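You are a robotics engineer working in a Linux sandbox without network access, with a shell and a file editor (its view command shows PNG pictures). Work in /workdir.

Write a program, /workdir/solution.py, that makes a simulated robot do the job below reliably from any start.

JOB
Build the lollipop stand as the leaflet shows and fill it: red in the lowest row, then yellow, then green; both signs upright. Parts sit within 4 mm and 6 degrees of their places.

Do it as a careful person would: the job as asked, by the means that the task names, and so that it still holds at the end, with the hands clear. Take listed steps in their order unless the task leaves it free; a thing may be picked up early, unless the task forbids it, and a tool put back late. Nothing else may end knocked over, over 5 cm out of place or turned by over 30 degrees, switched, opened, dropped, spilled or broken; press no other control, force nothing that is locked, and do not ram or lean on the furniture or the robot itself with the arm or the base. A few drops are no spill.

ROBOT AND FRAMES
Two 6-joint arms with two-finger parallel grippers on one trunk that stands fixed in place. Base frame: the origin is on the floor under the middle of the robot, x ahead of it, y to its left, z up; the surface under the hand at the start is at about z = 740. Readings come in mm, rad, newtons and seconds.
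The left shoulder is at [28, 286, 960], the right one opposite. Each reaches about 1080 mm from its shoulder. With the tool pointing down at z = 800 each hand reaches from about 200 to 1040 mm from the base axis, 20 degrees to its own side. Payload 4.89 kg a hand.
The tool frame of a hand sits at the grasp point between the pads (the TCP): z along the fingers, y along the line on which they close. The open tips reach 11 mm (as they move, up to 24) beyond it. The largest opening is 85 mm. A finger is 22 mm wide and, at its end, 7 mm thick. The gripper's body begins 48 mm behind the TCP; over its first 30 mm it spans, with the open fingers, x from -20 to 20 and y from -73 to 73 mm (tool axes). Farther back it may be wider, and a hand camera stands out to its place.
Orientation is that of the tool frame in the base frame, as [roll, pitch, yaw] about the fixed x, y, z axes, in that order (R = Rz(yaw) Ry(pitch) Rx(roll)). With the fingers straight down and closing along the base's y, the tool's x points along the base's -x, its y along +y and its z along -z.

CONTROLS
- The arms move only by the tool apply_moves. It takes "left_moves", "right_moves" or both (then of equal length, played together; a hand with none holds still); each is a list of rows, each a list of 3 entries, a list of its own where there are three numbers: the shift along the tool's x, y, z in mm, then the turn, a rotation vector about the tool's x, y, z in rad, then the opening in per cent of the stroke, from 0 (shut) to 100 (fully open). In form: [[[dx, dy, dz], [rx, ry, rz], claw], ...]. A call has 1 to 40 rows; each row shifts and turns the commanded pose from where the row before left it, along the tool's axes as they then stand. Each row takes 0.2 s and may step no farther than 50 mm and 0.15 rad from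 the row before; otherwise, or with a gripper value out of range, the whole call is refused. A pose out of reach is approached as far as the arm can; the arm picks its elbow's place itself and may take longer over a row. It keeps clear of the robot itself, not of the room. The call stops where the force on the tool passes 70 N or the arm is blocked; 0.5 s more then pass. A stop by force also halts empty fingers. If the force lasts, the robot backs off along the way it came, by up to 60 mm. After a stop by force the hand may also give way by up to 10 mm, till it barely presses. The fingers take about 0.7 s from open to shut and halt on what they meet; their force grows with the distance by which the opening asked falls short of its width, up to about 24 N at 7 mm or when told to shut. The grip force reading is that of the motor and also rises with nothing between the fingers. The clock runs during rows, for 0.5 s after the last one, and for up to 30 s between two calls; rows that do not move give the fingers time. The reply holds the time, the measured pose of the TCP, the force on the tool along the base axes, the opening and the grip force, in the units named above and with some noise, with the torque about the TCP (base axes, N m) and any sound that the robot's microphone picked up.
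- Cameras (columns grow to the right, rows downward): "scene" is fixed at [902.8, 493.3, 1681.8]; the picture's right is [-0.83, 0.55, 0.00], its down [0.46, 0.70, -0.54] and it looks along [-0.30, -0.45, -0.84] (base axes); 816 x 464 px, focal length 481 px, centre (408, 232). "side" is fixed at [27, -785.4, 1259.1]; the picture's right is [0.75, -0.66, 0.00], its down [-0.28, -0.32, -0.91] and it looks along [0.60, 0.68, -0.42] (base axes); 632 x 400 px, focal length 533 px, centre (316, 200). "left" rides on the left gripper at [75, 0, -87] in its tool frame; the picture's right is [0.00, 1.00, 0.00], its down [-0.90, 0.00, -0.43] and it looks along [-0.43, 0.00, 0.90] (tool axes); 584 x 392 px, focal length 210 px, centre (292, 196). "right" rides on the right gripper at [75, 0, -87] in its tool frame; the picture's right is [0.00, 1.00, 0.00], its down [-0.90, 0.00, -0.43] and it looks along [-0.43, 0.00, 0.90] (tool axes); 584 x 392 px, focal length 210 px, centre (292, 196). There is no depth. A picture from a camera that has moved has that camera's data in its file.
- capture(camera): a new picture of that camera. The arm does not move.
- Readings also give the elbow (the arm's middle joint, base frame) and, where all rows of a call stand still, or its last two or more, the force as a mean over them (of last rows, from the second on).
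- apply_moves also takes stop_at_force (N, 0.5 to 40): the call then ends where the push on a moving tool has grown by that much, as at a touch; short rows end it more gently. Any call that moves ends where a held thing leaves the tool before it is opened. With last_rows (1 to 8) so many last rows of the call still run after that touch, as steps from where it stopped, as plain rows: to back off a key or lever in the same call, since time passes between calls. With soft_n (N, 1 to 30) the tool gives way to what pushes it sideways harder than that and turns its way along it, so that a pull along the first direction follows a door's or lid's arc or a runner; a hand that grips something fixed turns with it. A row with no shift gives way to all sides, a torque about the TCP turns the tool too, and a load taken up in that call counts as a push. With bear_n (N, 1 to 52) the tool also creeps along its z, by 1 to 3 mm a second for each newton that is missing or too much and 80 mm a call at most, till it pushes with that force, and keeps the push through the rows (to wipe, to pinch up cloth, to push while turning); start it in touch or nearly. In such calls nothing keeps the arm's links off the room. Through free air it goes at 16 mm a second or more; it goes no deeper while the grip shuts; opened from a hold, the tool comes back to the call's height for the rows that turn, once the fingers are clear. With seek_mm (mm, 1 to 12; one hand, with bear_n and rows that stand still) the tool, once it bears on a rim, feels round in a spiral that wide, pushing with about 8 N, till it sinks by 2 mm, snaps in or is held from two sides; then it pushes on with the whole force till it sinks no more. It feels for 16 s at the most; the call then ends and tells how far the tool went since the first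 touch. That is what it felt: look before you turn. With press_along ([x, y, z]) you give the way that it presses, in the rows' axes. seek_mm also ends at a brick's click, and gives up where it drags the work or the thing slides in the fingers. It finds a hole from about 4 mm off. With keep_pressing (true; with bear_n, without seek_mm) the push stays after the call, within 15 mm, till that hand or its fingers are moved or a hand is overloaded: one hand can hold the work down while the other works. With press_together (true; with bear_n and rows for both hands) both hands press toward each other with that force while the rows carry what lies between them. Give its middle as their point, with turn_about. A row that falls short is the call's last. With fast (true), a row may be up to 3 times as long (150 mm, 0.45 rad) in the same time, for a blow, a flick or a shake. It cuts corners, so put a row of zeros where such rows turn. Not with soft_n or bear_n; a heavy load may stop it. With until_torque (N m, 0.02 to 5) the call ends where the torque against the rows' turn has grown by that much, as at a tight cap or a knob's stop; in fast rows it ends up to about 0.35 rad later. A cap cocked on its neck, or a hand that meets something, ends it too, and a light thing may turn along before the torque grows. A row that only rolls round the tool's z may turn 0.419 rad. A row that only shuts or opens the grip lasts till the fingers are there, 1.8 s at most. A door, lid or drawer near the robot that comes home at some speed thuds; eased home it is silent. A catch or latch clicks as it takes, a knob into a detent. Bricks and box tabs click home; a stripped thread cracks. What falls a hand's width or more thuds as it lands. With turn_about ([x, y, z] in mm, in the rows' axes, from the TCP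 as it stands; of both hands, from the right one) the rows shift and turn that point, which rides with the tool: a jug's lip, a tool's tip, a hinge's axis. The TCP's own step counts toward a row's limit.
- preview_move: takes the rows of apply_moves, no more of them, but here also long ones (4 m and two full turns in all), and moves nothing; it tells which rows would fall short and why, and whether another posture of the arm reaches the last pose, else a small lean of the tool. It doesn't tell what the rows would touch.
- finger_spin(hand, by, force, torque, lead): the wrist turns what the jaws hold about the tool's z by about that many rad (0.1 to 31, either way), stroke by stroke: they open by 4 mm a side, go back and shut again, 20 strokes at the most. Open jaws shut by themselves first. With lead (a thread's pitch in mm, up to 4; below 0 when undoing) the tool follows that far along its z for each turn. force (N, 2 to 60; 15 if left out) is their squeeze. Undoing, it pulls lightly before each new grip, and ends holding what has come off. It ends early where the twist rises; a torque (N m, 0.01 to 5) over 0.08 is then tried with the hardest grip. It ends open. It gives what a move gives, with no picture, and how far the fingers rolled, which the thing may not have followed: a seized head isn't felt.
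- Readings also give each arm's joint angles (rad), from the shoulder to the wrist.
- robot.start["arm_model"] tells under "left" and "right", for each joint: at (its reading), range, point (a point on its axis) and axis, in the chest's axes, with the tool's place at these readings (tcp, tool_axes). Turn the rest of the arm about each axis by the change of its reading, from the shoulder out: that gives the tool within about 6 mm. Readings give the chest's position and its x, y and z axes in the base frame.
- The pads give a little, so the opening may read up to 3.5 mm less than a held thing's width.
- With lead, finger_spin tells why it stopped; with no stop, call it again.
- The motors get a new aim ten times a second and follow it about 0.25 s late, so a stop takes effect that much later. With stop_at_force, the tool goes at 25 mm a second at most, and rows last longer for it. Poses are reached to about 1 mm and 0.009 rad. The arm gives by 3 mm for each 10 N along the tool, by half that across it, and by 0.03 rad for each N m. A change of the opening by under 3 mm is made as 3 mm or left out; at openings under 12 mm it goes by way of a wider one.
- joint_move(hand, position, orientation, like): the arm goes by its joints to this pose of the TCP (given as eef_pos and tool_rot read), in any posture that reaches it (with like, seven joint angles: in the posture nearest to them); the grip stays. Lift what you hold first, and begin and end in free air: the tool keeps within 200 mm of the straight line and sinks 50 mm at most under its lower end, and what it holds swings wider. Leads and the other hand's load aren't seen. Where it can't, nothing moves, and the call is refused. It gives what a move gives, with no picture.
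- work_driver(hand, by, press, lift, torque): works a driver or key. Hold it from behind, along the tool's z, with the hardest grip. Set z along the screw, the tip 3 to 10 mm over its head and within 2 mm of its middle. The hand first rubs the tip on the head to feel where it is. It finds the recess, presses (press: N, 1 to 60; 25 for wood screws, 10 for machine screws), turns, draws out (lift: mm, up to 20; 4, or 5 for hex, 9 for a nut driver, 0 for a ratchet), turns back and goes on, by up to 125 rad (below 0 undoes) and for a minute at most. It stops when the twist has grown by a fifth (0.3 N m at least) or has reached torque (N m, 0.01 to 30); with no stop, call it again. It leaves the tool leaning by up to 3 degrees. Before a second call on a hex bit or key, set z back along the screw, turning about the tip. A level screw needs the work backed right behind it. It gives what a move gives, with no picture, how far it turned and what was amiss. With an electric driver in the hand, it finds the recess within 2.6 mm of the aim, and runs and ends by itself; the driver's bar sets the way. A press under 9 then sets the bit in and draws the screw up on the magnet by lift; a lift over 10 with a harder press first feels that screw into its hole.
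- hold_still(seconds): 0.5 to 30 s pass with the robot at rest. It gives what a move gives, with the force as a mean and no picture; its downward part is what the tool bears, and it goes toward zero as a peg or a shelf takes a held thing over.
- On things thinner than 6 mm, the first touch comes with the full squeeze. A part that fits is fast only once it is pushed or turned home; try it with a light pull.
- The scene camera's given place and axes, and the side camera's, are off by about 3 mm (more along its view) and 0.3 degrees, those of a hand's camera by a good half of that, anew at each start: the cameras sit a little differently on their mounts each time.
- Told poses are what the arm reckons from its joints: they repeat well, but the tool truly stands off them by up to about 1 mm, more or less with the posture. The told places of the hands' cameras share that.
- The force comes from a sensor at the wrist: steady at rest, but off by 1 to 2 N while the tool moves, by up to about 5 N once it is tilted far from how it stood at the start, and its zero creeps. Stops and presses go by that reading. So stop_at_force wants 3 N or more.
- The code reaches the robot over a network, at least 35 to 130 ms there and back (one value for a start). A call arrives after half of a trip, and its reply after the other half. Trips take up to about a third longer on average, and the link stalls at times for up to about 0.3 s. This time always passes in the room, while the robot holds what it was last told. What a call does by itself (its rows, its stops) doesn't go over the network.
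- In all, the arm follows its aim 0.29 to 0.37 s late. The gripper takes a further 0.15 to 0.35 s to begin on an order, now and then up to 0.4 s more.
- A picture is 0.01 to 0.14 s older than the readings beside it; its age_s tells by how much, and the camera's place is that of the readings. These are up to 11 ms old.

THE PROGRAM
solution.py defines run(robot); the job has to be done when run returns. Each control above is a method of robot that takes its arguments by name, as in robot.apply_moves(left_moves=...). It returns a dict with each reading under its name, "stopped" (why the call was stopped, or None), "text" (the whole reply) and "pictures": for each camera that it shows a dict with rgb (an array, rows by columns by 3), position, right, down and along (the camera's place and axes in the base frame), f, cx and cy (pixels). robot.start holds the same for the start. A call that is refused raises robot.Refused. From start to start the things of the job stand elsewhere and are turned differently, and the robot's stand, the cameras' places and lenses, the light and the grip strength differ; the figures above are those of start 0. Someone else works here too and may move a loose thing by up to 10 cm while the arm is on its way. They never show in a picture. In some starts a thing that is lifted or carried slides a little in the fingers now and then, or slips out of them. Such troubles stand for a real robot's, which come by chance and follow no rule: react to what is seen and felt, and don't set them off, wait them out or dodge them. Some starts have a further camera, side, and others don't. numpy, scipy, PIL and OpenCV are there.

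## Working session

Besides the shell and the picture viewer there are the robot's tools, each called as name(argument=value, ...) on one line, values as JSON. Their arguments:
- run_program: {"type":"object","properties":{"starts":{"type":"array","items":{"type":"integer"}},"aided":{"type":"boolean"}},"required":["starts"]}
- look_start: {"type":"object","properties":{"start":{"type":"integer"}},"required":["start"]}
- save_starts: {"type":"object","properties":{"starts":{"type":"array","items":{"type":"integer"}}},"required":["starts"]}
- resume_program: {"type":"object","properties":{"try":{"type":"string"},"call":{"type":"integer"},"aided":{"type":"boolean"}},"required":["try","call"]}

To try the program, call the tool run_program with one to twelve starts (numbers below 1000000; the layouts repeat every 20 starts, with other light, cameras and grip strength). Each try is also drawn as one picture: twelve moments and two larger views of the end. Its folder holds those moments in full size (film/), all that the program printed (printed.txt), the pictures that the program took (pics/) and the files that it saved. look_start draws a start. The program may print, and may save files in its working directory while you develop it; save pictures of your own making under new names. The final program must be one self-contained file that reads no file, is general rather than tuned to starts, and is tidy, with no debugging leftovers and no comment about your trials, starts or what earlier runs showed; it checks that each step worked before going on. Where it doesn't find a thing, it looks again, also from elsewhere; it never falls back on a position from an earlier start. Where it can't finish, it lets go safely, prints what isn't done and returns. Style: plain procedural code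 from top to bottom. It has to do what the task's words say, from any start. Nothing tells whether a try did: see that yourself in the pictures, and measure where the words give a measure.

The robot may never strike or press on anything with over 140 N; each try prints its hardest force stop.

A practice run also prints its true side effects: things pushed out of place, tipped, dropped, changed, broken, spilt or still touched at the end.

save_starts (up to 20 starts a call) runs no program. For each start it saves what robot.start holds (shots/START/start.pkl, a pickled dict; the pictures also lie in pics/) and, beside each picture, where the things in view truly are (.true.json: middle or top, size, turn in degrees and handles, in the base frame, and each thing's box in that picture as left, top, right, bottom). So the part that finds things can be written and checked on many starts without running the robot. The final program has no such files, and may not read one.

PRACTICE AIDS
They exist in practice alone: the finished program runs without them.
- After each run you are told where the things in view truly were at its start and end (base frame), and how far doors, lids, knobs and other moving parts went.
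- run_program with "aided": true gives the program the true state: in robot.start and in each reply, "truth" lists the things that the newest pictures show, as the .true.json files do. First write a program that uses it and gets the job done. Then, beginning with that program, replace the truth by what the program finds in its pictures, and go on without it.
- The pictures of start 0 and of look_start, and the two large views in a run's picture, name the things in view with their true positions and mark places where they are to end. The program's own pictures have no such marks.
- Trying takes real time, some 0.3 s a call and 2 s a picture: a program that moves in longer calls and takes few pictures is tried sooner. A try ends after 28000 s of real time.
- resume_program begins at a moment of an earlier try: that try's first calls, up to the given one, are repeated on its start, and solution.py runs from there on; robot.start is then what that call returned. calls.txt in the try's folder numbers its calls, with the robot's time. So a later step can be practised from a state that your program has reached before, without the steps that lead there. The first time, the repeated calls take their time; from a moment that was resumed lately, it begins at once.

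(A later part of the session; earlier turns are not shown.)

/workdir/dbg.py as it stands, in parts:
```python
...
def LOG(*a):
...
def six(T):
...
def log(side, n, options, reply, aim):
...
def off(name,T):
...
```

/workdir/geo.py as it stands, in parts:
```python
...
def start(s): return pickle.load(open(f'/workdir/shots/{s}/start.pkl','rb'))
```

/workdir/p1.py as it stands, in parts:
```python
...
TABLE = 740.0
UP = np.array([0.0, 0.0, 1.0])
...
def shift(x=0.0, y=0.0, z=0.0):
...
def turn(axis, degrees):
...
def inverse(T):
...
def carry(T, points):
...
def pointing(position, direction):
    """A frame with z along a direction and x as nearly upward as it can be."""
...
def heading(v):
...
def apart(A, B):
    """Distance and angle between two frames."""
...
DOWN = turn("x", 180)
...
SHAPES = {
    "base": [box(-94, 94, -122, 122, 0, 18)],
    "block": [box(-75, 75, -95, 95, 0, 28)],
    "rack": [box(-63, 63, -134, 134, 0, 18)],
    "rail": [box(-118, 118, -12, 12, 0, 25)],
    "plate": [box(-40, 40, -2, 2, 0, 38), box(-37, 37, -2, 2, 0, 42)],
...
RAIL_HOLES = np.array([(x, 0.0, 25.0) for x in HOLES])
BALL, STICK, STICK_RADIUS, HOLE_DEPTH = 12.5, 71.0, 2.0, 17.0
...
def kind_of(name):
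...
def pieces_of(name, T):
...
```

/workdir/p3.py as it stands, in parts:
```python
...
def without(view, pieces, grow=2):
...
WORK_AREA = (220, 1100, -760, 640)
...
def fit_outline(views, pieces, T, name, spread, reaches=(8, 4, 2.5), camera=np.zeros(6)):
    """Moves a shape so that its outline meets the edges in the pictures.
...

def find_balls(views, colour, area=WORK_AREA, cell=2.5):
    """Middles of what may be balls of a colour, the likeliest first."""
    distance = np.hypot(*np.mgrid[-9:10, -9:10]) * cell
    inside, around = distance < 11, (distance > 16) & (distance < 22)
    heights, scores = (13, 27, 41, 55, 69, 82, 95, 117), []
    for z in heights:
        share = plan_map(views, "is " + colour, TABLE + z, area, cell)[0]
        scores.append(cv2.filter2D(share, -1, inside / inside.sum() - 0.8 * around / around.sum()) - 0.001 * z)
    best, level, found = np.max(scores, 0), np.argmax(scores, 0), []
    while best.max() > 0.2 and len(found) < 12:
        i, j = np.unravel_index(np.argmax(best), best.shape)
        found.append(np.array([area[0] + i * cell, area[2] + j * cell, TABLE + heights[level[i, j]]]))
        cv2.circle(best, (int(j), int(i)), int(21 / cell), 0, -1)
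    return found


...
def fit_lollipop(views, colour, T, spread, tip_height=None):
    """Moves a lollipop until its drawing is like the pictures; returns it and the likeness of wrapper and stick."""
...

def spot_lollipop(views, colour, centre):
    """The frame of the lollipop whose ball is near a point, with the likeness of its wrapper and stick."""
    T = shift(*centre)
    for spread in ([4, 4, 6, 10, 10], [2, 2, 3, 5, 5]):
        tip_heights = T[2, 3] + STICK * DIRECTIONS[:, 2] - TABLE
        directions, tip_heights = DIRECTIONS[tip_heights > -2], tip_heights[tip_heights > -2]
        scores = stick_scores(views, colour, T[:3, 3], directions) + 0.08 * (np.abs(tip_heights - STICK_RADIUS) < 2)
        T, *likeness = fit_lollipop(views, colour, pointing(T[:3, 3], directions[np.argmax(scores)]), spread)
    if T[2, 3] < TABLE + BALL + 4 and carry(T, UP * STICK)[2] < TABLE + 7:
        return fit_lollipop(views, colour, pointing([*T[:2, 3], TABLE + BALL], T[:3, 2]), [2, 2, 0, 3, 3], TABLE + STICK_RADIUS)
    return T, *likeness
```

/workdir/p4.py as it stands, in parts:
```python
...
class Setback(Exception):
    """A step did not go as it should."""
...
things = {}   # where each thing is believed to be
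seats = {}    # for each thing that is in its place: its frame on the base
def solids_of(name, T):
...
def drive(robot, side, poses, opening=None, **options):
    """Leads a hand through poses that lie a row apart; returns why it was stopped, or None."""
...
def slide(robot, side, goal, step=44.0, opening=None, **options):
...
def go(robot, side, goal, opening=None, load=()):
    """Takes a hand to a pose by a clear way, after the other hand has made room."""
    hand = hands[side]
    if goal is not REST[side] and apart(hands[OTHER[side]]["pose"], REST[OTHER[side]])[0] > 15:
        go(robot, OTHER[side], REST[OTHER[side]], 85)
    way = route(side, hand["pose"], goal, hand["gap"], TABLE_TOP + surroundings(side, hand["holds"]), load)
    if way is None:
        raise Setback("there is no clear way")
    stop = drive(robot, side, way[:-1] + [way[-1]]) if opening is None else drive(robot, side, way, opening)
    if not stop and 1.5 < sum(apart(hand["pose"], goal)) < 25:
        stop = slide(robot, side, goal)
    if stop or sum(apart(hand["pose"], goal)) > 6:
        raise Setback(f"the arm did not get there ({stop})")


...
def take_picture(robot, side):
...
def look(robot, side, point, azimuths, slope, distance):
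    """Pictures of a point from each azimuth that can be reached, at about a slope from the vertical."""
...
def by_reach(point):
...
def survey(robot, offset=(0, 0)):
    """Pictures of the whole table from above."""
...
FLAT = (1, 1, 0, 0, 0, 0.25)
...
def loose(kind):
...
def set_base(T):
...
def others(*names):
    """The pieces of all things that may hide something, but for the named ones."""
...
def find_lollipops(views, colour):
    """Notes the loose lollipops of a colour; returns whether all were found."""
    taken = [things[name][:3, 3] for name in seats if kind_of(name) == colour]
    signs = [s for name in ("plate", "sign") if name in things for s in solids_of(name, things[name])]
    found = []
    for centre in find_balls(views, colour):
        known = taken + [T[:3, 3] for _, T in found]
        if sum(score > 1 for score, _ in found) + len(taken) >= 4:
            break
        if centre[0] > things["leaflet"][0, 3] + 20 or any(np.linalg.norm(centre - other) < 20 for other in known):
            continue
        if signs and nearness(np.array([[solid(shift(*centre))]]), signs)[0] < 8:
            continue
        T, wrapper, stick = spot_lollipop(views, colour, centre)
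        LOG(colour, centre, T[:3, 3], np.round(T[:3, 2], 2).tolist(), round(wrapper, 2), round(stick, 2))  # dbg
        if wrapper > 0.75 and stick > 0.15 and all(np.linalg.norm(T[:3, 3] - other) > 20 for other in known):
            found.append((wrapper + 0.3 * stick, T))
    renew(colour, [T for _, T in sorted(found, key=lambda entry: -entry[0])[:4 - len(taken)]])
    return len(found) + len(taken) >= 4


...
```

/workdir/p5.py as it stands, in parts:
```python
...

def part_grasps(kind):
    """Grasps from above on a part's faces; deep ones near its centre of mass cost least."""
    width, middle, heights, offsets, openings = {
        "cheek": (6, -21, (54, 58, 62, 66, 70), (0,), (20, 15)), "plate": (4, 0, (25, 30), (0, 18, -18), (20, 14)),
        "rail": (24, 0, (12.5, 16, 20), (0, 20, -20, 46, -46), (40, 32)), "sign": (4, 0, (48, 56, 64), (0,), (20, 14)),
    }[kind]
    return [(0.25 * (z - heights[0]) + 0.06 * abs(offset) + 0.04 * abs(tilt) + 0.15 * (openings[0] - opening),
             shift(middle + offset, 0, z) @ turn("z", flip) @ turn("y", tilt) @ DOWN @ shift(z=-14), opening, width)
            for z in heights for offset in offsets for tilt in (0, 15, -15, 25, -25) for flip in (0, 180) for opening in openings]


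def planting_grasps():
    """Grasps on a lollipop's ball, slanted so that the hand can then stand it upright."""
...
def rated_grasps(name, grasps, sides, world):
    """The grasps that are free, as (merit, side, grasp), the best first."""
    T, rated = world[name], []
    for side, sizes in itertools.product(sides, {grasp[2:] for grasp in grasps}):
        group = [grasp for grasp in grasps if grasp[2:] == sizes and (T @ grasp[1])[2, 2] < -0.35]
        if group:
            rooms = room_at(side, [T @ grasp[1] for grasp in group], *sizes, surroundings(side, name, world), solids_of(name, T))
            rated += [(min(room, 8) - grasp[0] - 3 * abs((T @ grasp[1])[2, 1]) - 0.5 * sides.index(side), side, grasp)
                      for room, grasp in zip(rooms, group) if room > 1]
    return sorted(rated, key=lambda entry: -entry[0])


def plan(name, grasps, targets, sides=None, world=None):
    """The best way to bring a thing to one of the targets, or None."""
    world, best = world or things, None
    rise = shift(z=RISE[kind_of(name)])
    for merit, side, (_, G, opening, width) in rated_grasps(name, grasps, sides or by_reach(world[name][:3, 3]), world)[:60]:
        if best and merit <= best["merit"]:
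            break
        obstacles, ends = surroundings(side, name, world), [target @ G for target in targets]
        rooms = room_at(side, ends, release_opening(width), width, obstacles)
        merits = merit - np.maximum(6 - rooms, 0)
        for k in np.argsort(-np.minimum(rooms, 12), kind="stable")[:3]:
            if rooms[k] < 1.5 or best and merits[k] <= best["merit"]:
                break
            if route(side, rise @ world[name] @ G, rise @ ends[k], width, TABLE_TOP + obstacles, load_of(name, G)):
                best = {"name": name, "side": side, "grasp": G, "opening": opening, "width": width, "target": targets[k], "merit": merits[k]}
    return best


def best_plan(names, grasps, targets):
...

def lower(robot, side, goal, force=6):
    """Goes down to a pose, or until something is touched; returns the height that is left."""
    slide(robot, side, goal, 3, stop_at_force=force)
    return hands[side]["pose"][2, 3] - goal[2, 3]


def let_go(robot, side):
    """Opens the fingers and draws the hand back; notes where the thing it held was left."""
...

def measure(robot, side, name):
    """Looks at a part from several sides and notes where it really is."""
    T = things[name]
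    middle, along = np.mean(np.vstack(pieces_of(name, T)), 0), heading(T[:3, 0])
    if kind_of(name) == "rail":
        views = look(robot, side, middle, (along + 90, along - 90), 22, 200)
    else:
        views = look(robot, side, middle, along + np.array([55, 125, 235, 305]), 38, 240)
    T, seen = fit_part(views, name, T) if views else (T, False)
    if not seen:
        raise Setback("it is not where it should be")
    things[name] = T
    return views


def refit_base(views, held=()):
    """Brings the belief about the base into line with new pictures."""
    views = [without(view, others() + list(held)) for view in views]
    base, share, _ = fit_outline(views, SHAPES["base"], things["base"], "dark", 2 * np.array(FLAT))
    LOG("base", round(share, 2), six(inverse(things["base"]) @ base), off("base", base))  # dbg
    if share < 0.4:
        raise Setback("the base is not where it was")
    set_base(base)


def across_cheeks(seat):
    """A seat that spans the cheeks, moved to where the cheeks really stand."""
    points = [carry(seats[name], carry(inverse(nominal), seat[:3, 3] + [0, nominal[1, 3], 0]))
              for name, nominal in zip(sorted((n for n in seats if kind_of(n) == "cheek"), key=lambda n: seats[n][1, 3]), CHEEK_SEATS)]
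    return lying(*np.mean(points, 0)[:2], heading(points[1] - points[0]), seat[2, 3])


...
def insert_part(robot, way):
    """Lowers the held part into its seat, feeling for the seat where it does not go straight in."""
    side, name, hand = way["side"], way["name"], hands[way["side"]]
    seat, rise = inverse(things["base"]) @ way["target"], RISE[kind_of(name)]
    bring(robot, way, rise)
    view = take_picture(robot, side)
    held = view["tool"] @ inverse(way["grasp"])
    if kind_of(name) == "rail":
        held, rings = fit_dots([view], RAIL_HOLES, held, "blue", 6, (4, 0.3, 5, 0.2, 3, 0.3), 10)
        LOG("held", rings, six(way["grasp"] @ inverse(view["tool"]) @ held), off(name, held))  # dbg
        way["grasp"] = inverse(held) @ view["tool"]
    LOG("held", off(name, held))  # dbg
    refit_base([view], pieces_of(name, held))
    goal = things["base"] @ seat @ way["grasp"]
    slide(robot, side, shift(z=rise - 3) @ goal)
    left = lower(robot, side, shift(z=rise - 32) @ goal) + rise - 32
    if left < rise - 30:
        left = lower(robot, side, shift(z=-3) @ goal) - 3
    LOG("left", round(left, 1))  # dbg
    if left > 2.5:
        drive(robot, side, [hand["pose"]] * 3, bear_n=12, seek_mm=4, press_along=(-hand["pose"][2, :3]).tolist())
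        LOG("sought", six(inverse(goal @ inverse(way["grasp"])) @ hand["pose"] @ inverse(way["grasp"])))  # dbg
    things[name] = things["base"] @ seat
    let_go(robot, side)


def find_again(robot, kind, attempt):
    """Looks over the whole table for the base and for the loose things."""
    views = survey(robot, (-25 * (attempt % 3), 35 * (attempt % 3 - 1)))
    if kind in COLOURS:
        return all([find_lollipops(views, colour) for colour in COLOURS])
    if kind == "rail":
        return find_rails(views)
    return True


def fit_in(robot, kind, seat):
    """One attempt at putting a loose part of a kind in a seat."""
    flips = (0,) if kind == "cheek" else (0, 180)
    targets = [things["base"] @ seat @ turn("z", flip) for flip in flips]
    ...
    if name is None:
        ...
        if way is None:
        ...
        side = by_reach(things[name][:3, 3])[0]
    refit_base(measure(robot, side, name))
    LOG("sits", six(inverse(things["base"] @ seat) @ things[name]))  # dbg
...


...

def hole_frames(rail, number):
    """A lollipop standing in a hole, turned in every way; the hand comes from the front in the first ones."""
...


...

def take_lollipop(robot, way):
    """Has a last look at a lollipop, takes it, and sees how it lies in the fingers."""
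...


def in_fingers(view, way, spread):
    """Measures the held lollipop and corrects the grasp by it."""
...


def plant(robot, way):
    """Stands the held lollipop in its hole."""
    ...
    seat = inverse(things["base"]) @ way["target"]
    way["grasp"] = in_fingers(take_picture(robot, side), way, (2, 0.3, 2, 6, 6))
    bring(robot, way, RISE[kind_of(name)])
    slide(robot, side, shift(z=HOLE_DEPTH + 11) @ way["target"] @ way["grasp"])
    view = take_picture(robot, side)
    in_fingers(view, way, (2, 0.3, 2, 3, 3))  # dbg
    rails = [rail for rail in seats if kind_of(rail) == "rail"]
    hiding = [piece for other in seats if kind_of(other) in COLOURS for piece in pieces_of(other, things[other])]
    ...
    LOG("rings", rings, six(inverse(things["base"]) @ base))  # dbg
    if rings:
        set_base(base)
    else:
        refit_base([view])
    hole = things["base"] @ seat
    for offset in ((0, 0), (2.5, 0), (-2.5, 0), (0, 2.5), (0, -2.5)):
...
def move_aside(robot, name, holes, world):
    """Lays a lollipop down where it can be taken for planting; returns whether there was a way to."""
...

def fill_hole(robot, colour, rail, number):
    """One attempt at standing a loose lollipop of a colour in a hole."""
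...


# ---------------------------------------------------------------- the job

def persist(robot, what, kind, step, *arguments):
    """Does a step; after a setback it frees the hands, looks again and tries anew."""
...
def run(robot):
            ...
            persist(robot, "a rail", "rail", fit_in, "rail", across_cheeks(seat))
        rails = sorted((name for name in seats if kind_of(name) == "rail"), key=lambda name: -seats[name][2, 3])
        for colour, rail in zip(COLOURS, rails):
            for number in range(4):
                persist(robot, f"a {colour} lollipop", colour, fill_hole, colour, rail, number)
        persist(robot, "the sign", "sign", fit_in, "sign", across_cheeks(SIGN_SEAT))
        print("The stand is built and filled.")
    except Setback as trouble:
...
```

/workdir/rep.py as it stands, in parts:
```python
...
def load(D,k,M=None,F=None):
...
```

```bash
cd /workdir && python - <<'E'
s=open('p3.py').read()
s=s.replace('''def find_balls(views, colour, area=WORK_AREA, cell=2.5):
    """Middles of what may be balls of a colour, the likeliest first."""''','''def find_balls(views, colour, area, heights, cell=2.5):
    """What may be balls of a colour at some heights above the table, as (score, middle)."""''')
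s=s.replace("    heights, scores = (13, 27, 41, 55, 69, 82, 95, 117), []\n","    scores = []\n")
s=s.replace("found.append(np.array([area[0] + i * cell, area[2] + j * cell, TABLE + heights[level[i, j]]]))","found.append((best[i, j], np.array([area[0] + i * cell, area[2] + j * cell, TABLE + heights[level[i, j]]])))")
s=s.replace('''def spot_lollipop(''','''def fit_across_sight(view, colour, T, turning):
    """Fits a lollipop to one picture while keeping its distance from the camera."""
    sight = pointing(T[:3, 3], T[:3, 3] - view["at"][:3, 3])
    fitted, *likeness = fit_lollipop([dict(view, at=inverse(sight) @ view["at"])], colour, inverse(sight) @ T, (3, 3, 0, turning, turning))
    return sight @ fitted, *likeness


def spot_lollipop(''')
open('p3.py','w').write(s)

s=open('p4.py').read()
s=s.replace('''    taken = [things[name][:3, 3] for name in seats if kind_of(name) == colour]
    signs = [s for name in ("plate", "sign") if name in things for s in solids_of(name, things[name])]
    found = []
    for centre in find_balls(views, colour):
''','''    planted = [name for name in seats if kind_of(name) == colour]
    taken = [things[name][:3, 3] for name in planted]
    signs = [s for name in ("plate", "sign") if name in things for s in solids_of(name, things[name])]
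    views = [without(view, [piece for name in planted for piece in pieces_of(name, things[name])], 3) for view in views]
    balls, found = find_balls(views, colour, WORK_AREA, (13, 27, 41, 60, 80)), []
    if seats:
        balls += find_balls(views, colour, np.repeat(things["base"][:2, 3], 2) + [-150, 150, -150, 150], range(70, 180, 13))
    for _, centre in sorted(balls, key=lambda ball: -ball[0]):
''')
s=s.replace("    stop = drive(robot, side, way[:-1] + [way[-1]]) if opening is None else drive(robot, side, way, opening)\n","    stop = drive(robot, side, way, opening)\n")
open('p4.py','w').write(s)

s=open('p5.py').read()
s=s.replace("min(room, 8) - grasp[0]","min(room, 7) - grasp[0]")
s=s.replace('''        merits = merit - np.maximum(6 - rooms, 0)
        for k in np.argsort(-np.minimum(rooms, 12), kind="stable")[:3]:
''','''        merits = np.where(rooms > 1.5, merit - np.maximum(4 - rooms, 0) - np.linspace(0, 2, len(targets)) * (len(targets) > 2), -99)
        for k in np.argsort(-merits)[:3]:
''')
a=s.index('def refit_base'); b=s.index('def across_cheeks')
s=s[:a]+'''def fit_base(views, held=()):
    views = [without(view, others() + list(held)) for view in views]
    base, share, _ = fit_outline(views, SHAPES["base"], things["base"], "dark", 2 * np.array(FLAT))
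    LOG("base", len(views), round(share, 2), six(inverse(things["base"]) @ base), off("base", base))  # dbg
    if share < 0.5:
        raise Setback("the base is not where it was")
    return base


'''+s[b:]
a=s.index('    refit_base([view], pieces_of(name, held))'); b=s.index('def find_again')
s=s[:a]+'''    base = fit_base([view], pieces_of(name, held))
    if apart(base @ seat, things["base"] @ seat)[0] > 2.5:
        set_base(base)
    mouth, first = MOUTH[kind_of(name)], None
    for offset in ((0, 0), (-1.2, 0), (1.2, 0), (0, 1), (0, -1), (-2.4, 0), (2.4, 0), (-1.2, 1.5), (1.2, -1.5), (1.2, 1.5), (-1.2, -1.5)):
        goal = things["base"] @ seat @ shift(*offset) @ way["grasp"]
        if first is None:
            slide(robot, side, shift(z=rise - 3) @ goal)
            stop = slide(robot, side, shift(z=mouth + 8) @ goal, 2, stop_at_force=4)
        if not stop or first is not None:
            slide(robot, side, shift(z=max(first or 0, mouth) + 3) @ goal)
            lower(robot, side, shift(z=-3) @ goal, 4, 1)
        left = hand["pose"][2, 3] - goal[2, 3]
        LOG("left", offset, round(left, 1), (inverse(goal @ inverse(way["grasp"])) @ hand["pose"] @ inverse(way["grasp"]))[:2, 3])  # dbg
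        first = left if first is None else first
        if left < max(first - 4, 7 - 4 * (kind_of(name) == "rail")):
            break
        slide(robot, side, shift(z=3) @ hand["pose"])
    else:
        lower(robot, side, things["base"] @ seat @ way["grasp"], 4, 1)
    things[name] = things["base"] @ seat
    let_go(robot, side)


'''+s[b:]
s=s.replace('''def lower(robot, side, goal, force=6):''','''def lower(robot, side, goal, force=6, step=3):''').replace("    slide(robot, side, goal, 3, stop_at_force=force)","    slide(robot, side, goal, step, stop_at_force=force)")
s=s.replace('''

def part_grasps(kind):''','''MOUTH = {"cheek": 12, "plate": 12, "rail": 13, "sign": 30}


def part_grasps(kind):''',1)
s=s.replace('''    views = survey(robot, (-25 * (attempt % 3), 35 * (attempt % 3 - 1)))
    if kind in COLOURS:
''','''    views = survey(robot, (-25 * (attempt % 3), 35 * (attempt % 3 - 1)))
    if kind in COLOURS:
        views += check_holes(robot)
''')
s=s.replace('''        measure(robot, side, name)
        way = plan(name, part_grasps(kind), targets, [side])
''','''        set_base(fit_base(look(robot, side, things["base"][:3, 3], heading(things["base"][:3, 0]) + np.array([0, 120, 240]), 20, 280)))
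        measure(robot, side, name)
        way = plan(name, part_grasps(kind), [things["base"] @ seat @ turn("z", flip) for flip in flips], [side])
''')
s=s.replace("    refit_base(measure(robot, side, name))","    set_base(fit_base(measure(robot, side, name)))")
a=s.index('def hole_frames'); b=s.index('def take_lollipop')
s=s[:a]+'''def hole_seats():
    """For the lollipop of each hole, by its name: how it stands on the base. The top row comes first."""
    rails = sorted((seat if seat[1, 0] > 0 else seat @ turn("z", 180) for name, seat in seats.items() if kind_of(name) == "rail"),
                   key=lambda seat: -seat[2, 3])
    return {f"{colour} lollipop {n + 1}": shift(*carry(rail, hole + UP * (STICK - HOLE_DEPTH))) @ turn("z", 180) @ DOWN
            for colour, rail in zip(COLOURS, rails) for n, hole in enumerate(RAIL_HOLES)}


def stands(T, hole):
    return np.linalg.norm(T[:2, 3] - hole[:2, 3]) < 8 and abs(T[2, 3] - hole[2, 3]) < 5


def check_holes(robot):
    """Looks at the rows and notes in which holes a lollipop stands; returns the pictures."""
    middle, front = carry(things["base"], (0, 0, 120)), heading(-things["base"][:3, 0])
    views = look(robot, by_reach(middle)[0], middle, front + np.array([-60, 0, 60]), 35, 220)
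    for name, seat in hole_seats().items():
        T, wrapper, stick = fit_lollipop(views, kind_of(name), things["base"] @ seat, (3, 3, 3, 1, 1))
        LOG("hole", name, round(wrapper, 2), round(stick, 2), six(inverse(things["base"] @ seat) @ T), off(name, T))  # dbg
        if wrapper > 0.7 and stands(T, things["base"] @ seat):
            things[name], seats[name] = T, inverse(things["base"]) @ T
        elif name in seats:
            del things[name], seats[name]
    return views


'''+s[b:]
a=s.index('def in_fingers'); b=s.index('def plant(')
s=s[:a]+s[b:]
s=s.replace('''    way["grasp"] = in_fingers(take_picture(robot, side), way, (2, 0.3, 2, 6, 6))
''','''    view = take_picture(robot, side)
    held, wrapper, stick = fit_across_sight(view, kind_of(name), view["tool"] @ inverse(way["grasp"]), 6)
    LOG("held", round(wrapper, 2), round(stick, 2), (inverse(view["tool"]) @ held)[:3, 3], six(way["grasp"] @ inverse(view["tool"]) @ held), off(name, held))  # dbg
    if wrapper < 0.7:
        raise Setback("it is not seen in the fingers")
    way["grasp"] = inverse(held) @ view["tool"]
''')
s=s.replace('''    in_fingers(view, way, (2, 0.3, 2, 3, 3))  # dbg
''','''    held, wrapper, stick = fit_across_sight(view, kind_of(name), view["tool"] @ inverse(way["grasp"]), 0.01)  # dbg
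    LOG("hover", round(wrapper, 2), round(stick, 2), six(way["grasp"] @ inverse(view["tool"]) @ held), off(name, held))  # dbg
''')
s=s.replace('''    if rings:
        set_base(base)
    else:
        refit_base([view])
''','''    set_base(base if rings else fit_base([view]))
''')
a=s.index('def fill_hole'); b=s.index('# ---------------------------------------------------------------- the job')
s=s[:a]+'''def fill_hole(robot, hole_name):
    """One attempt at standing a loose lollipop in a hole, unless one is there."""
    if hole_name in seats:
        return
    colour, hole = kind_of(hole_name), things["base"] @ hole_seats()[hole_name]
    holes = [hole @ turn("z", swing) for swing in sorted(range(-165, 181, 15), key=abs)]
    way = best_plan(loose(colour), planting_grasps(), holes)
    if way is None and any(move_aside(robot, name, holes, things) for name in loose(colour)):
        way = best_plan(loose(colour), planting_grasps(), holes)
    if way is None:
        raise Setback("no grasp is free")
    take_lollipop(robot, way)
    plant(robot, way)
    T, wrapper, stick = fit_across_sight(take_picture(robot, way["side"]), colour, things[way["name"]], 1)
    LOG("stands", round(wrapper, 2), round(stick, 2), six(inverse(things[way["name"]]) @ T), off(colour, T))  # dbg
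    if wrapper < 0.7 or not stands(T, things[way["name"]]):
        raise Setback("it does not stand in its hole")
    del things[way["name"]]
    things[hole_name], seats[hole_name] = T, inverse(things["base"]) @ T


'''+s[b:]
s=s.replace('''        rails = sorted((name for name in seats if kind_of(name) == "rail"), key=lambda name: -seats[name][2, 3])
        for colour, rail in zip(COLOURS, rails):
            for number in range(4):
                persist(robot, f"a {colour} lollipop", colour, fill_hole, colour, rail, number)
''','''        for name in hole_seats():
            persist(robot, name, kind_of(name), fill_hole, name)
''')
s=s.replace('''        print("The stand is built and filled.")''','''        check_holes(robot)
        print("The stand is built and filled.", len(seats))''')
open('p5.py','w').write(s)
E
./build.sh p1.py p2.py p3.py dbg.py p4.py p5.py
```

```text
(no output)
```

run_program(starts=[0], aided=true)

```text
start 0: the program crashed; ended at 994 s after 494 calls; force stops 0; side effects: none; picture: runs/019_start0/film.png
truly, at the start (base frame, mm): stand base middle [503.0, -7.0, 749.0], turned -92.0 degrees; stepped cheek middle [766.0, 316.0, 826.0], turned -107.0 degrees; stepped cheek middle [722.0, 329.0, 826.0], turned -107.0 degrees; price plate middle [686.0, 209.0, 767.0], turned -107.0 degrees; pink sign middle [797.0, 265.0, 793.0], turned -107.0 degrees; white rail middle [546.0, 263.0, 752.0], turned -92.0 degrees; strawberry lollipop middle [819.0, -335.0, 748.0], turned -89.0 degrees; strawberry lollipop middle [664.0, 8.0, 748.0], turned 20.0 degrees; strawberry lollipop middle [753.0, -193.0, 748.0], turned 80.0 degrees; strawberry lollipop middle [659.0, -101.0, 748.0], turned 90.0 degrees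; white rail middle [618.0, 306.0, 752.0], turned -90.0 degrees; lemon lollipop middle [781.0, -445.0, 748.0], turned 177.0 degrees; lemon lollipop middle [736.0, 56.0, 748.0], turned 77.0 degrees; lemon lollipop middle [805.0, -265.0, 748.0], turned 162.0 degrees; lemon lollipop middle [636.0, -449.0, 748.0], turned -30.0 degrees; white rail middle [421.0, 286.0, 752.0], turned 125.0 degrees
truly, at the end (base frame, mm): stand base middle [502.0, -7.0, 749.0], turned -92.0 degrees; stepped cheek middle [515.0, 93.0, 826.0], turned -2.0 degrees; stepped cheek middle [508.0, -107.0, 826.0], turned -2.0 degrees; price plate middle [421.0, -5.0, 767.0], turned -92.0 degrees; pink sign middle [796.0, 265.0, 793.0], turned -107.0 degrees; white rail middle [459.0, -6.0, 783.0], turned -92.0 degrees; strawberry lollipop middle [819.0, -335.0, 748.0], turned -89.0 degrees; strawberry lollipop middle [664.0, 8.0, 748.0], turned 20.0 degrees; strawberry lollipop middle [753.0, -193.0, 748.0], turned 80.0 degrees; strawberry lollipop middle [659.0, -101.0, 748.0], turned 90.0 degrees; white rail middle [501.0, -7.0, 807.0], turned -92.0 degrees; lemon lollipop middle [500.0, 19.0, 845.0], turned 73.0 degrees; lemon lollipop middle [502.0, 64.0, 845.0], turned 43.0 degrees; lemon lollipop middle [498.0, -31.0, 845.0], turned 104.0 degrees; lemon lollipop middle [498.0, -78.0, 845.0], turned 74.0 degrees; white rail middle [543.0, -9.0, 831.0], turned 88.0 degrees
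green lollipop 1: the stick does not find the hole
  c /= stddev[:, None]
  c /= stddev[None, :]
yellow lollipop 4: there is no clear way
red lollipop 1: there is no clear way
red lollipop 1: there is no clear way
red lollipop 1: there is no clear way
red lollipop 1: there is no clear way
red lollipop 1: there is no clear way
red lollipop 1: there is no clear way
Not done: red lollipop 1, and the steps after it.
Traceback (most recent call last):
  File "solution.py", line 1421, in run
    go(robot, side, REST[side], 85)
    ~~^^^^^^^^^^^^^^^^^^^^^^^^^^^^^
  File "solution.py", line 796, in go
    raise Setback("there is no clear way")
<run_path>.Setback: there is no clear way
```

```bash
cd /workdir && cat > lg.sh <<'E'
#!/bin/bash
# lg.sh rundir : log without moves and detections
grep -v '^   [.#]' runs/$1/log.txt | grep -v '^\(green\|red\|yellow\) \[' | grep -v '^\(leaflet\|block\|slot\|rail [01]\)'
E
chmod +x lg.sh; ./lg.sh 019_start0 | grep -v '^\(fit\|base\|way\|pre\|hole\)' | head -150 | cut -c1-130; tail -12 runs/019_start0/log.txt | cut -c1-150; grep -B4 '!!!!! yellow' runs/019_start0/log.txt | cut -c1-200
```

```text
rack 0.64 [752. 272. 740.   0.   0. -18.]
cal right 1.0 [ 1.4 -0.2 -0.7 -0.   0.   0. ] [501.4  -7.7 740.    0.    0.   -1.7]
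cal left 1.0 [ 2.2 -0.2  0.1  0.1  0.   0. ] [501.4  -6.8 740.    0.    0.   -1.8]
===== a cheek
held truth[ 1.1 -0.2 -0.3]t0
left (0, 0) 10.5 [-0.7 -0.2]
left (-1.2, 0) 0.2 [-0.3  0.2]
sits [ 0.6  0.9  0.8 -0.  -0.4 -0.3]
===== a cheek
held truth[ 0.6  0.4 -1. ]t0
left (0, 0) 10.1 [-0.4  0.1]
left (-1.2, 0) 0.8 [-0.5  0.2]
sits [-0.5 -0.4  0.9 -0.  -0.4  0.3]
===== the price plate
held truth[ 1.7 -1.3  0.1]t0
left (0, 0) 10.1 [-0.4 -0.4]
left (-1.2, 0) 0.5 [-0.2 -0.8]
sits [-0.   1.9  1.1  1.9  0.3 -0.2]
===== a rail
held 3 [-1.5  0.  -0.2 -0.   0.2 -0. ] truth[ 0.5 -1.1 -1. ]t1
held truth[ 0.5 -1.1 -1. ]t1
left (0, 0) 1.4 [ 0.  -0.8]
sits [ 0.8  0.2  0.6  0.  -0.   0.3]
===== a rail
held 3 [-1.4  0.1  0.5 -0.  -0.  -0.2] truth[ 0.2 -0.8 -1.7]t0
held truth[ 0.2 -0.8 -1.7]t0
left (0, 0) 1.4 [-0.6 -0.6]
sits [ 0.6  0.3  0.7 -0.   0.  -0.1]
===== a rail
held 3 [-1.8  0.1  1.2 -0.  -0.2 -0.1] truth[-0.3 -0.6 -1.5]t0
held truth[-0.3 -0.6 -1.5]t0
left (0, 0) 1.6 [0.2 0.2]
sits [ 0.6  1.   0.8 -0.   0.   0.1]
===== green lollipop 1
held 0.95 0.97 [-1.9 -0.3 16.9] [ 0.3 -0.3  1.4 -0.3  0.6 -0. ] 
hover 0.91 -0.26 [-0.   0.  -0.2 -0.  -0.   0. ] 
rings 8 [-0.7 -1.2 -0.1  0.   0.   0.1]
left 12.8
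left 12.5
left 14.7
left 13.7
left 13.4
!!!!! green lollipop 1 the stick does not find the hole
held 0.95 0.97 [-1.6 -0.3 17.1] [ 0.4 -0.3  1.7 -0.2  0.5 -0. ] 
hover 0.9 -0.26 [-0.   0.  -0.2 -0.  -0.  -0. ] 
rings 8 [-0.2 -0.3  0.4  0.   0.  -0.2]
left -0.2
stands 0.92 0.38 [ 0.5  0.2  1.   3.7 -4.  -0. ] 
===== green lollipop 2
held 0.93 0.98 [-1.9 -0.  16.8] [ 0.  -0.   1.4 -0.3  0.7 -0. ] 
hover 0.84 0.24 [-0.   0.7 -0.4 -1.8 -0.  -0. ] 
rings 7 [-0.3  0.1 -0.4  0.   0.  -0. ]
left -0.6
stands 0.92 0.01 [ 0.  -0.7  0.1  0.3 -5.7 -0. ] 
===== green lollipop 3
held 0.94 0.68 [-1.8 -0.6 16.9] [-0.5 -0.6  1.4 -0.3  2.3  0. ] 
hover 0.82 0.31 [ 0.   0.7 -0.1 -2.6 -0.  -0. ] 
rings 2 [-0.4  0.3 -0.4  0.   0.  -0.1]
left 0.5
stands 0.92 -0.03 [  0.2   0.3  -1.4   3.2 -10.4  -0. ] 
===== green lollipop 4
held 0.92 0.91 [-1.8 -0.4 16.9] [-0.5 -0.4  1.4 -0.1  3.2  0. ] 
hover 0.83 0.06 [ 0.1 -1.  -0.2  1.7 -0.  -0. ] 
rings 1 [-0.8 -0.1 -0.1  0.   0.   0.1]
left -0.2
stands 0.91 0.04 [  0.2  -0.3  -1.7   1.9 -11.7  -0. ] 
===== yellow lollipop 1
held 0.94 0.9 [-0.7 -0.6 17.8] [ 0.6 -0.6  2.9 -0.7  1.2 -0. ] truth[-0.5  0.5  1.5]t81
hover 0.87 -0.04 [-0.   0.5 -0.1 -0.  -0.  -0. ] truth[-0.7  0.2  1.2]t3
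rings 8 [ 1.9 -0.1  0.6  0.   0.   0.1]
left 0.5
stands 0.91 0.16 [ 0.4 -0.3  0.8  0.5 -4.2 -0. ] truth[ 2.   0.8 -0.1]t4
===== yellow lollipop 2
held 0.9 0.83 [-3.4 -0.1 15.7] [ 0.1 -0.1 -0.5 -0.   1.  -0. ] truth[ 0.9 -1.4  0.1]t80
hover 0.86 -0.07 [ 0.1  0.1 -0.3 -0.  -0.  -0. ] truth[-0.7 -0.4  0.7]t3
rings 3 [-0.6 -0.2 -0.2  0.   0.   0.1]
left 0.8
stands 0.88 0.15 [ -0.1  -0.5  -1.   -0.6 -10.2   0. ] truth[ 5.9 -0.4  1. ]t4
===== yellow lollipop 3
held 0.93 0.93 [-2.6 -0.5 16.3] [-0.1 -0.5  0.5  0.7  0.3  0. ] truth[ 2.1 -1.   0.6]t81
hover 0.87 -0.05 [ 0.   0.4 -0.1  0.  -0.   0. ] truth[ 1.  -0.2  1.5]t1
rings 2 [-0.5  0.2 -0.2  0.   0.  -0. ]
left 15.8
left 15.9
left 0.4
stands 0.87 0.29 [-0.1  0.6 -0.8  1.4 -7.9 -0. ] truth[3.9 0.5 1. ]t4
===== yellow lollipop 4
!!!!! yellow lollipop 4 there is no clear way
held 0.94 0.95 [-2.9  0.1 16.1] [-0.   0.1  0.1 -0.1  2.1  0. ] truth[ 0.1  0.4 -0.2]t82
hover 0.69 0.38 [ 0.1  2.1 -0.4 -2.  -0.  -0. ] truth[-1.  -2.8  1.6]t2
rings 4 [ 1.8  0.1 -0.8  0.   0.  -0.1]
left 14.1
left -0.3
stands 0.87 0.04 [  0.4  -0.6  -3.5  -1.3 -14.1  -0. ] truth[9.7 1.2 1.7]t3
===== red lollipop 1
!!!!! red lollipop 1 there is no clear way
!!!!! red lollipop 1 there is no clear way
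!!!!! red lollipop 1 there is no clear way
!!!!! red lollipop 1 there is no clear way
!!!!! red lollipop 1 there is no clear way
!!!!! red lollipop 1 there is no clear way
!!!!! red lollipop 1 there is no clear way
   .487 l t987 n1  at[418.1 114.4 903.6] err[-0.   0.1  0.1  0.1  0.  -0. ] F[-2.6, -0.9, 0.6] gap51.5  
   .488 l t988 n6  at[413.3 116.5 906.5] err[-1.2 -0.7 64.2 -0.   0.   0. ] F[-2.5, -0.8, 1.4] gap51.5  
!!!!! red lollipop 1 there is no clear way
   .489 l t989 n1  at[413.3 116.5 906.5] err[ 0.   0.   0.  -0.1 -0.   0. ] F[-2.5, -0.9, 1.3] gap57.5  
   .490 l t990 n6  at[410.2 118.6 909.5] err[-1.7  0.2 65.5  0.1  0.5  0. ] F[-3.0, -1.3, 0.8] gap57.5  
!!!!! red lollipop 1 there is no clear way
   .491 l t991 n1  at[410.2 118.6 909.5] err[0. 0. 0. 0. 0. 0.] F[-2.8, -1.2, 1.0] gap63.5  
   .492 l t992 n6  at[405.8 121.1 912. ] err[-0.8 -0.2 64.4 -0.   0.   0. ] F[-3.0, 0.1, 1.6] gap63.5  
!!!!! red lollipop 1 there is no clear way
   .493 l t993 n1  at[405.8 121.  912.1] err[-0.1 -0.1  0.  -0.5  0.1 -0.2] F[-2.2, 0.3, 1.2] gap69.5  
   .494 l t994 n6  at[401.6 122.8 914.9] err[-1.3 -0.6 64.8 -0.   0.5  0. ] F[-3.3, -0.2, 1.7] gap69.5  
   #435 picture 115 fill_hole<persist
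stands 0.87 0.29 [-0.1  0.6 -0.8  1.4 -7.9 -0. ] truth[3.9 0.5 1. ]t4
===== yellow lollipop 4
way left yellow 2 5.2 [ 16.1   0.   -2.4   0.  -71.    0. ] 40 [764.6  50.2 752.5]
!!!!! yellow lollipop 4 there is no clear way
```

```bash
cd /workdir && grep -A22 -n 'stands 0.87 0.04' runs/019_start0/log.txt | cut -c1-170 | head -14; grep -B14 'stands 0.87 0.04' runs/019_start0/log.txt | cut -c1-170;  grep -A14 'way .* green' runs/019_start0/log.txt | head -40 | cut -c1-170; grep '^way' runs/019_start0/log.txt | tail -12; python - <<'E'
from rep import *
import pickle
m=pickle.load(open('shots/0/start.pkl','rb'))['arm_model']['left']
print([np.degrees(j['range']).round().tolist() for j in m['joints']] if 'joints' in m else m.keys())
E
```

```text
698:stands 0.87 0.04 [  0.4  -0.6  -3.5  -1.3 -14.1  -0. ] truth[9.7 1.2 1.7]t3
699-===== red lollipop 1
700-way right red 3 6.9 [ 12.8   0.  -10.1   0.  -41.    0. ] 40 [671.9 -20.4 752.5]
701-!!!!! red lollipop 1 there is no clear way
702-   .483 l t982 n1  at[430.1 107.4 897.2] err[ 0.1 -0.   0.2  0.   0.   0. ] F[-2.8, -0.7, 0.9] gap39.5  
703-   .484 l t983 n6  at[421.2 112.4 901.6] err[-1.3 -0.4 59.   0.1  0.5  0. ] F[-3.3, -1.5, 1.0] gap39.5  
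704-!!!!! red lollipop 1 there is no clear way
705-   .485 l t984 n1  at[421.2 112.4 901.6] err[0. 0. 0. 0. 0. 0.] F[-3.1, -1.4, 1.2] gap45.5  
706-   .486 l t985 n6  at[418.  114.4 903.6] err[-0.8  0.  65.8 -0.1  0.5  0. ] F[-2.7, -0.8, 0.7] gap45.5  
707-!!!!! red lollipop 1 there is no clear way
708-   .487 l t987 n1  at[418.1 114.4 903.6] err[-0.   0.1  0.1  0.1  0.  -0. ] F[-2.6, -0.9, 0.6] gap51.5  
709-   .488 l t988 n6  at[413.3 116.5 906.5] err[-1.2 -0.7 64.2 -0.   0.   0. ] F[-2.5, -0.8, 1.4] gap51.5  
710-!!!!! red lollipop 1 there is no clear way
711-   .489 l t989 n1  at[413.3 116.5 906.5] err[ 0.   0.   0.  -0.1 -0.   0. ] F[-2.5, -0.9, 1.3] gap57.5  
   .473 l t967 n1  at[487.3  69.7 903.5] err[ 0.7 -0.5  0.2  0.1 -0.2  0.2] F[-2.4, -0.5, 1.6] gap24.8  
   #474 picture 127 plant<fill_hole
hover 0.69 0.38 [ 0.1  2.1 -0.4 -2.  -0.  -0. ] truth[-1.  -2.8  1.6]t2
rings 4 [ 1.8  0.1 -0.8  0.   0.  -0.1]
   .475 l t969 n1  at[489.9  70.6 899.9] err[-0.4  0.5 -0.  -0.1  0.4  0.2] F[-3.1, -0.7, 1.4] gap24.8  
   .476 l t970 n8 {'stop_at_force': 4} at[489.2  69.9 891.1] err[-13.4  -0.5  -4.2  -0.1   0.1   0.2] F[-2.6, -0.5, 0.9] gap24.8 stopped in row 6 (left hand): the force o
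left 14.1
   .477 l t971 n1  at[489.5  69.9 900.9] err[ 0.1  0.2  0.3 -0.   0.   0. ] F[-2.9, -0.8, 0.4] gap24.8  
   .478 l t972 n1  at[487.6  71.1 900.3] err[-0.9 -0.3  0.1  0.1  0.1 -0.3] F[-2.7, -0.3, 0.7] gap24.8  
   .479 l t974 n8 {'stop_at_force': 4} at[488.   71.9 876.7] err[ 0.2  0.6  0.4 -0.1 -0.4  0.1] F[-2.8, -1.3, 1.1] gap24.8  
left -0.3
   .480 l t976 n1  at[487.1  72.6 876.7] err[ 0.3  0.1 -1.1  0.   0.   0. ] F[-2.9, -0.5, 1.5] gap33.5  
   .481 l t978 n6  at[430.  107.5 897.3] err[-0.8 -0.4 -0.  -0.   0.   0. ] F[-3.2, -0.9, 0.9] gap33.5  
   #482 picture 128 fill_hole<persist
stands 0.87 0.04 [  0.4  -0.6  -3.5  -1.3 -14.1  -0. ] truth[9.7 1.2 1.7]t3
way right green 3 6.9 [ 12.8   0.  -10.1   0.  -41.    0. ] 40 [ 456.8 -352.7  752.5]
   .240 l t516 n25  at[ 397.6  598.9 1102.6] err[ 2.4 -1.1 -2.6 -0.   0.  -0.3] F[1.3, -0.1, 0.7] gap85.2  
   .241 l t517 n1  at[ 400.5  600.8 1099.4] err[-0.5  0.8  0.6 -0.1  0.1 -0.2] F[0.6, -0.1, 0.1] gap85.2  
   .242 r t522 n19  at[ 421.5 -309.3  818.1] err[-0.7 -0.2 -0.2 -0.   0.  -0.2] F[0.9, -1.4, -0.1] gap40.5  
   #243 picture 74 take_lollipop<fill_hole
pre 0.96 0.96 [ 0.3 -1.5 -1.4 -1.2 -0.  -0. ] 
   .244 r t524 n1 {'stop_at_force': 8} at[ 433.4 -321.3  800.7] err[ 0.8  0.7  0.3 -0.2 -0.1  0.2] F[0.2, -1.1, -0.1] gap40.5  
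   .245 r t526 n6 {'stop_at_force': 8} at[ 452.5 -343.9  766.7] err[ 0.1 -0.5  0.3  0.2 -0.2 -0.2] F[-0.1, -1.1, 0.4] gap40.5  
   .246 r t528 n1  at[ 452.4 -343.8  766.7] err[-0.1  0.  -0.1  0.   0.   0. ] F[0.3, -1.2, 0.5] gap25.2  
   .247 r t530 n6  at[ 451.9 -344.2  812. ] err[ 0.2  0.1  0.  -0.   0.2  0.2] F[-0.1, -0.3, -0.7] gap25.2  
   #248 picture 75 plant<fill_hole
held 0.95 0.97 [-1.9 -0.3 16.9] [ 0.3 -0.3  1.4 -0.3  0.6 -0. ] 
   .249 r t535 n22  at[526.9 -75.4 955.4] err[-0.1  0.1 -0.1 -0.1  0.  -0.1] F[0.1, -1.7, -0.4] gap25.2  
   .250 r t536 n1  at[526.3 -75.9 938.4] err[ 0.4 -0.5 -0.5  0.2  0.   0.3] F[0.2, -1.5, -0.7] gap25.2  
   #251 picture 76 plant<fill_hole
--
way right green 3 6.9 [ 12.8   0.  -10.1   0.  -41.    0. ] 40 [ 456.6 -352.7  752.5]
   .298 r t638 n13  at[ 421.3 -308.7  818.7] err[ 1.1 -0.1 -0.9 -0.  -0.2 -0.3] F[0.2, -0.9, 0.1] gap40.0  
   .299 r t638 n1  at[ 420.4 -308.5  816.9] err[-0.6  0.5 -0.   0.4  0.3  0.2] F[0.7, -1.1, -0.3] gap40.0  
   #300 picture 86 take_lollipop<fill_hole
pre 0.95 0.95 [ 0.7 -1.2 -1.2 -1.  -1.1 -0. ] 
   .301 r t640 n1 {'stop_at_force': 8} at[ 433.2 -320.6  800.3] err[-0.2  0.   0.3 -0.3 -0.2  0.2] F[0.2, -0.8, -0.3] gap40.0  
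   .302 r t643 n6 {'stop_at_force': 8} at[ 451.7 -344.2  767.1] err[-0.1 -0.2  0.   0.  -0.2 -0.2] F[0.2, -0.6, -0.1] gap40.0  
   .303 r t644 n1  at[ 451.7 -344.2  767. ] err[-0.1 -0.   0.1  0.   0.   0. ] F[0.3, -0.6, -0.1] gap25.2  
   .304 r t646 n6  at[ 450.7 -344.1  812.2] err[-0.6  0.6 -0.5 -0.1  0.3  0.2] F[0.3, -0.7, 0.2] gap25.2  
   #305 picture 87 plant<fill_hole
held 0.95 0.97 [-1.6 -0.3 17.1] [ 0.4 -0.3  1.7 -0.2  0.5 -0. ] 
   .306 r t652 n22  at[525.8 -76.  955. ] err[ 0.9  0.6 -0.  -0.   0.2 -0.2] F[0.3, -1.6, -0.5] gap25.2  
   .307 r t653 n1  at[526.7 -76.3 938.7] err[-0.3  0.3  0.1 -0.   0.2 -0.2] F[0.3, -1.9, 0.3] gap25.2  
   #308 picture 88 plant<fill_hole
hover 0.9 -0.26 [-0.   0.  -0.2 -0.  -0.  -0. ] 
--
way right green 1 6.5 [ 14.3   0.   -7.7   0.  -51.    0. ] 40 [751.7 -22.1 752.5]
   .314 r t664 n19  at[748.9  21.6 827.7] err[-0.2 -0.  -1.   0.1  0.1  0.1] F[0.3, 0.1, 0.7] gap40.8  
   #315 picture 90 take_lollipop<fill_hole
pre 0.96 0.99 [ 1.1  0.3 -0.5  0.3 -0.6 -0. ] 
   .316 r t666 n1 {'stop_at_force': 8} at[748.8   7.3 807.2] err[ 0.1  0.6  0.1  0.  -0.1 -0.1] F[0.4, 0.7, 1.3] gap40.8  
   .317 r t668 n6 {'stop_at_force': 8} at[751.3 -15.7 769.3] err[ 0.  -0.3 -0.5  0.1  0.  -0.1] F[0.6, 0.9, 0.5] gap40.8  
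   .318 r t670 n1  at[751.3 -15.7 769.2] err[-0.1 -0.   0.1  0.1  0.  -0.1] F[0.5, 1.0, 0.4] gap25.2  
   .319 r t672 n6  at[750.8 -15.8 812.8] err[-0.7  0.2  0.8 -0.1 -0.1  0.3] F[0.5, 0.0, -0.1] gap25.2  
way right green 3 6.9 [ 12.8   0.  -10.1   0.  -41.    0. ] 40 [ 456.6 -352.7  752.5]
way right green 1 6.5 [ 14.3   0.   -7.7   0.  -51.    0. ] 40 [751.7 -22.1 752.5]
way right green 2 7.0 [  15.9    0.    -1.8   99.8  -32.7 -111.5] 40 [ 465.1 -190.9  752.5]
way right green 2 5.3 [ 16.1   0.   -2.4   0.  -71.    0. ] 40 [ 480.  -215.5  752.5]
way right green 4 -0.0 [  20.7    0.    41.6 -137.9   -0.   115.7] 13 [ 611.7 -180.7  752.5]
way right green 4 5.3 [ 16.1   0.   -2.4   0.  -71.    0. ] 40 [ 520.  -215.5  752.5]
way right yellow 3 6.9 [ 12.8   0.  -10.1   0.  -41.    0. ] 40 [ 621.1 -476.7  752.5]
way right yellow 4 5.9 [ 15.4   0.   -5.1   0.  -61.    0. ] 40 [ 814.2 -238.3  752.5]
way right yellow 1 5.9 [ 15.4   0.   -5.1   0.  -61.    0. ] 40 [ 780.7 -416.4  752.5]
way left yellow 2 5.2 [ 16.1   0.   -2.4   0.  -71.    0. ] 40 [764.6  50.2 752.5]
way left yellow 1 5.0 [ 16.1   0.   -2.4   0.  -71.    0. ] 40 [764.4  50.1 752.5]
way right red 3 6.9 [ 12.8   0.  -10.1   0.  -41.    0. ] 40 [671.9 -20.4 752.5]
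dict_keys(['at', 'range', 'point', 'axis', 'slides', 'tcp', 'tool_axes'])
```

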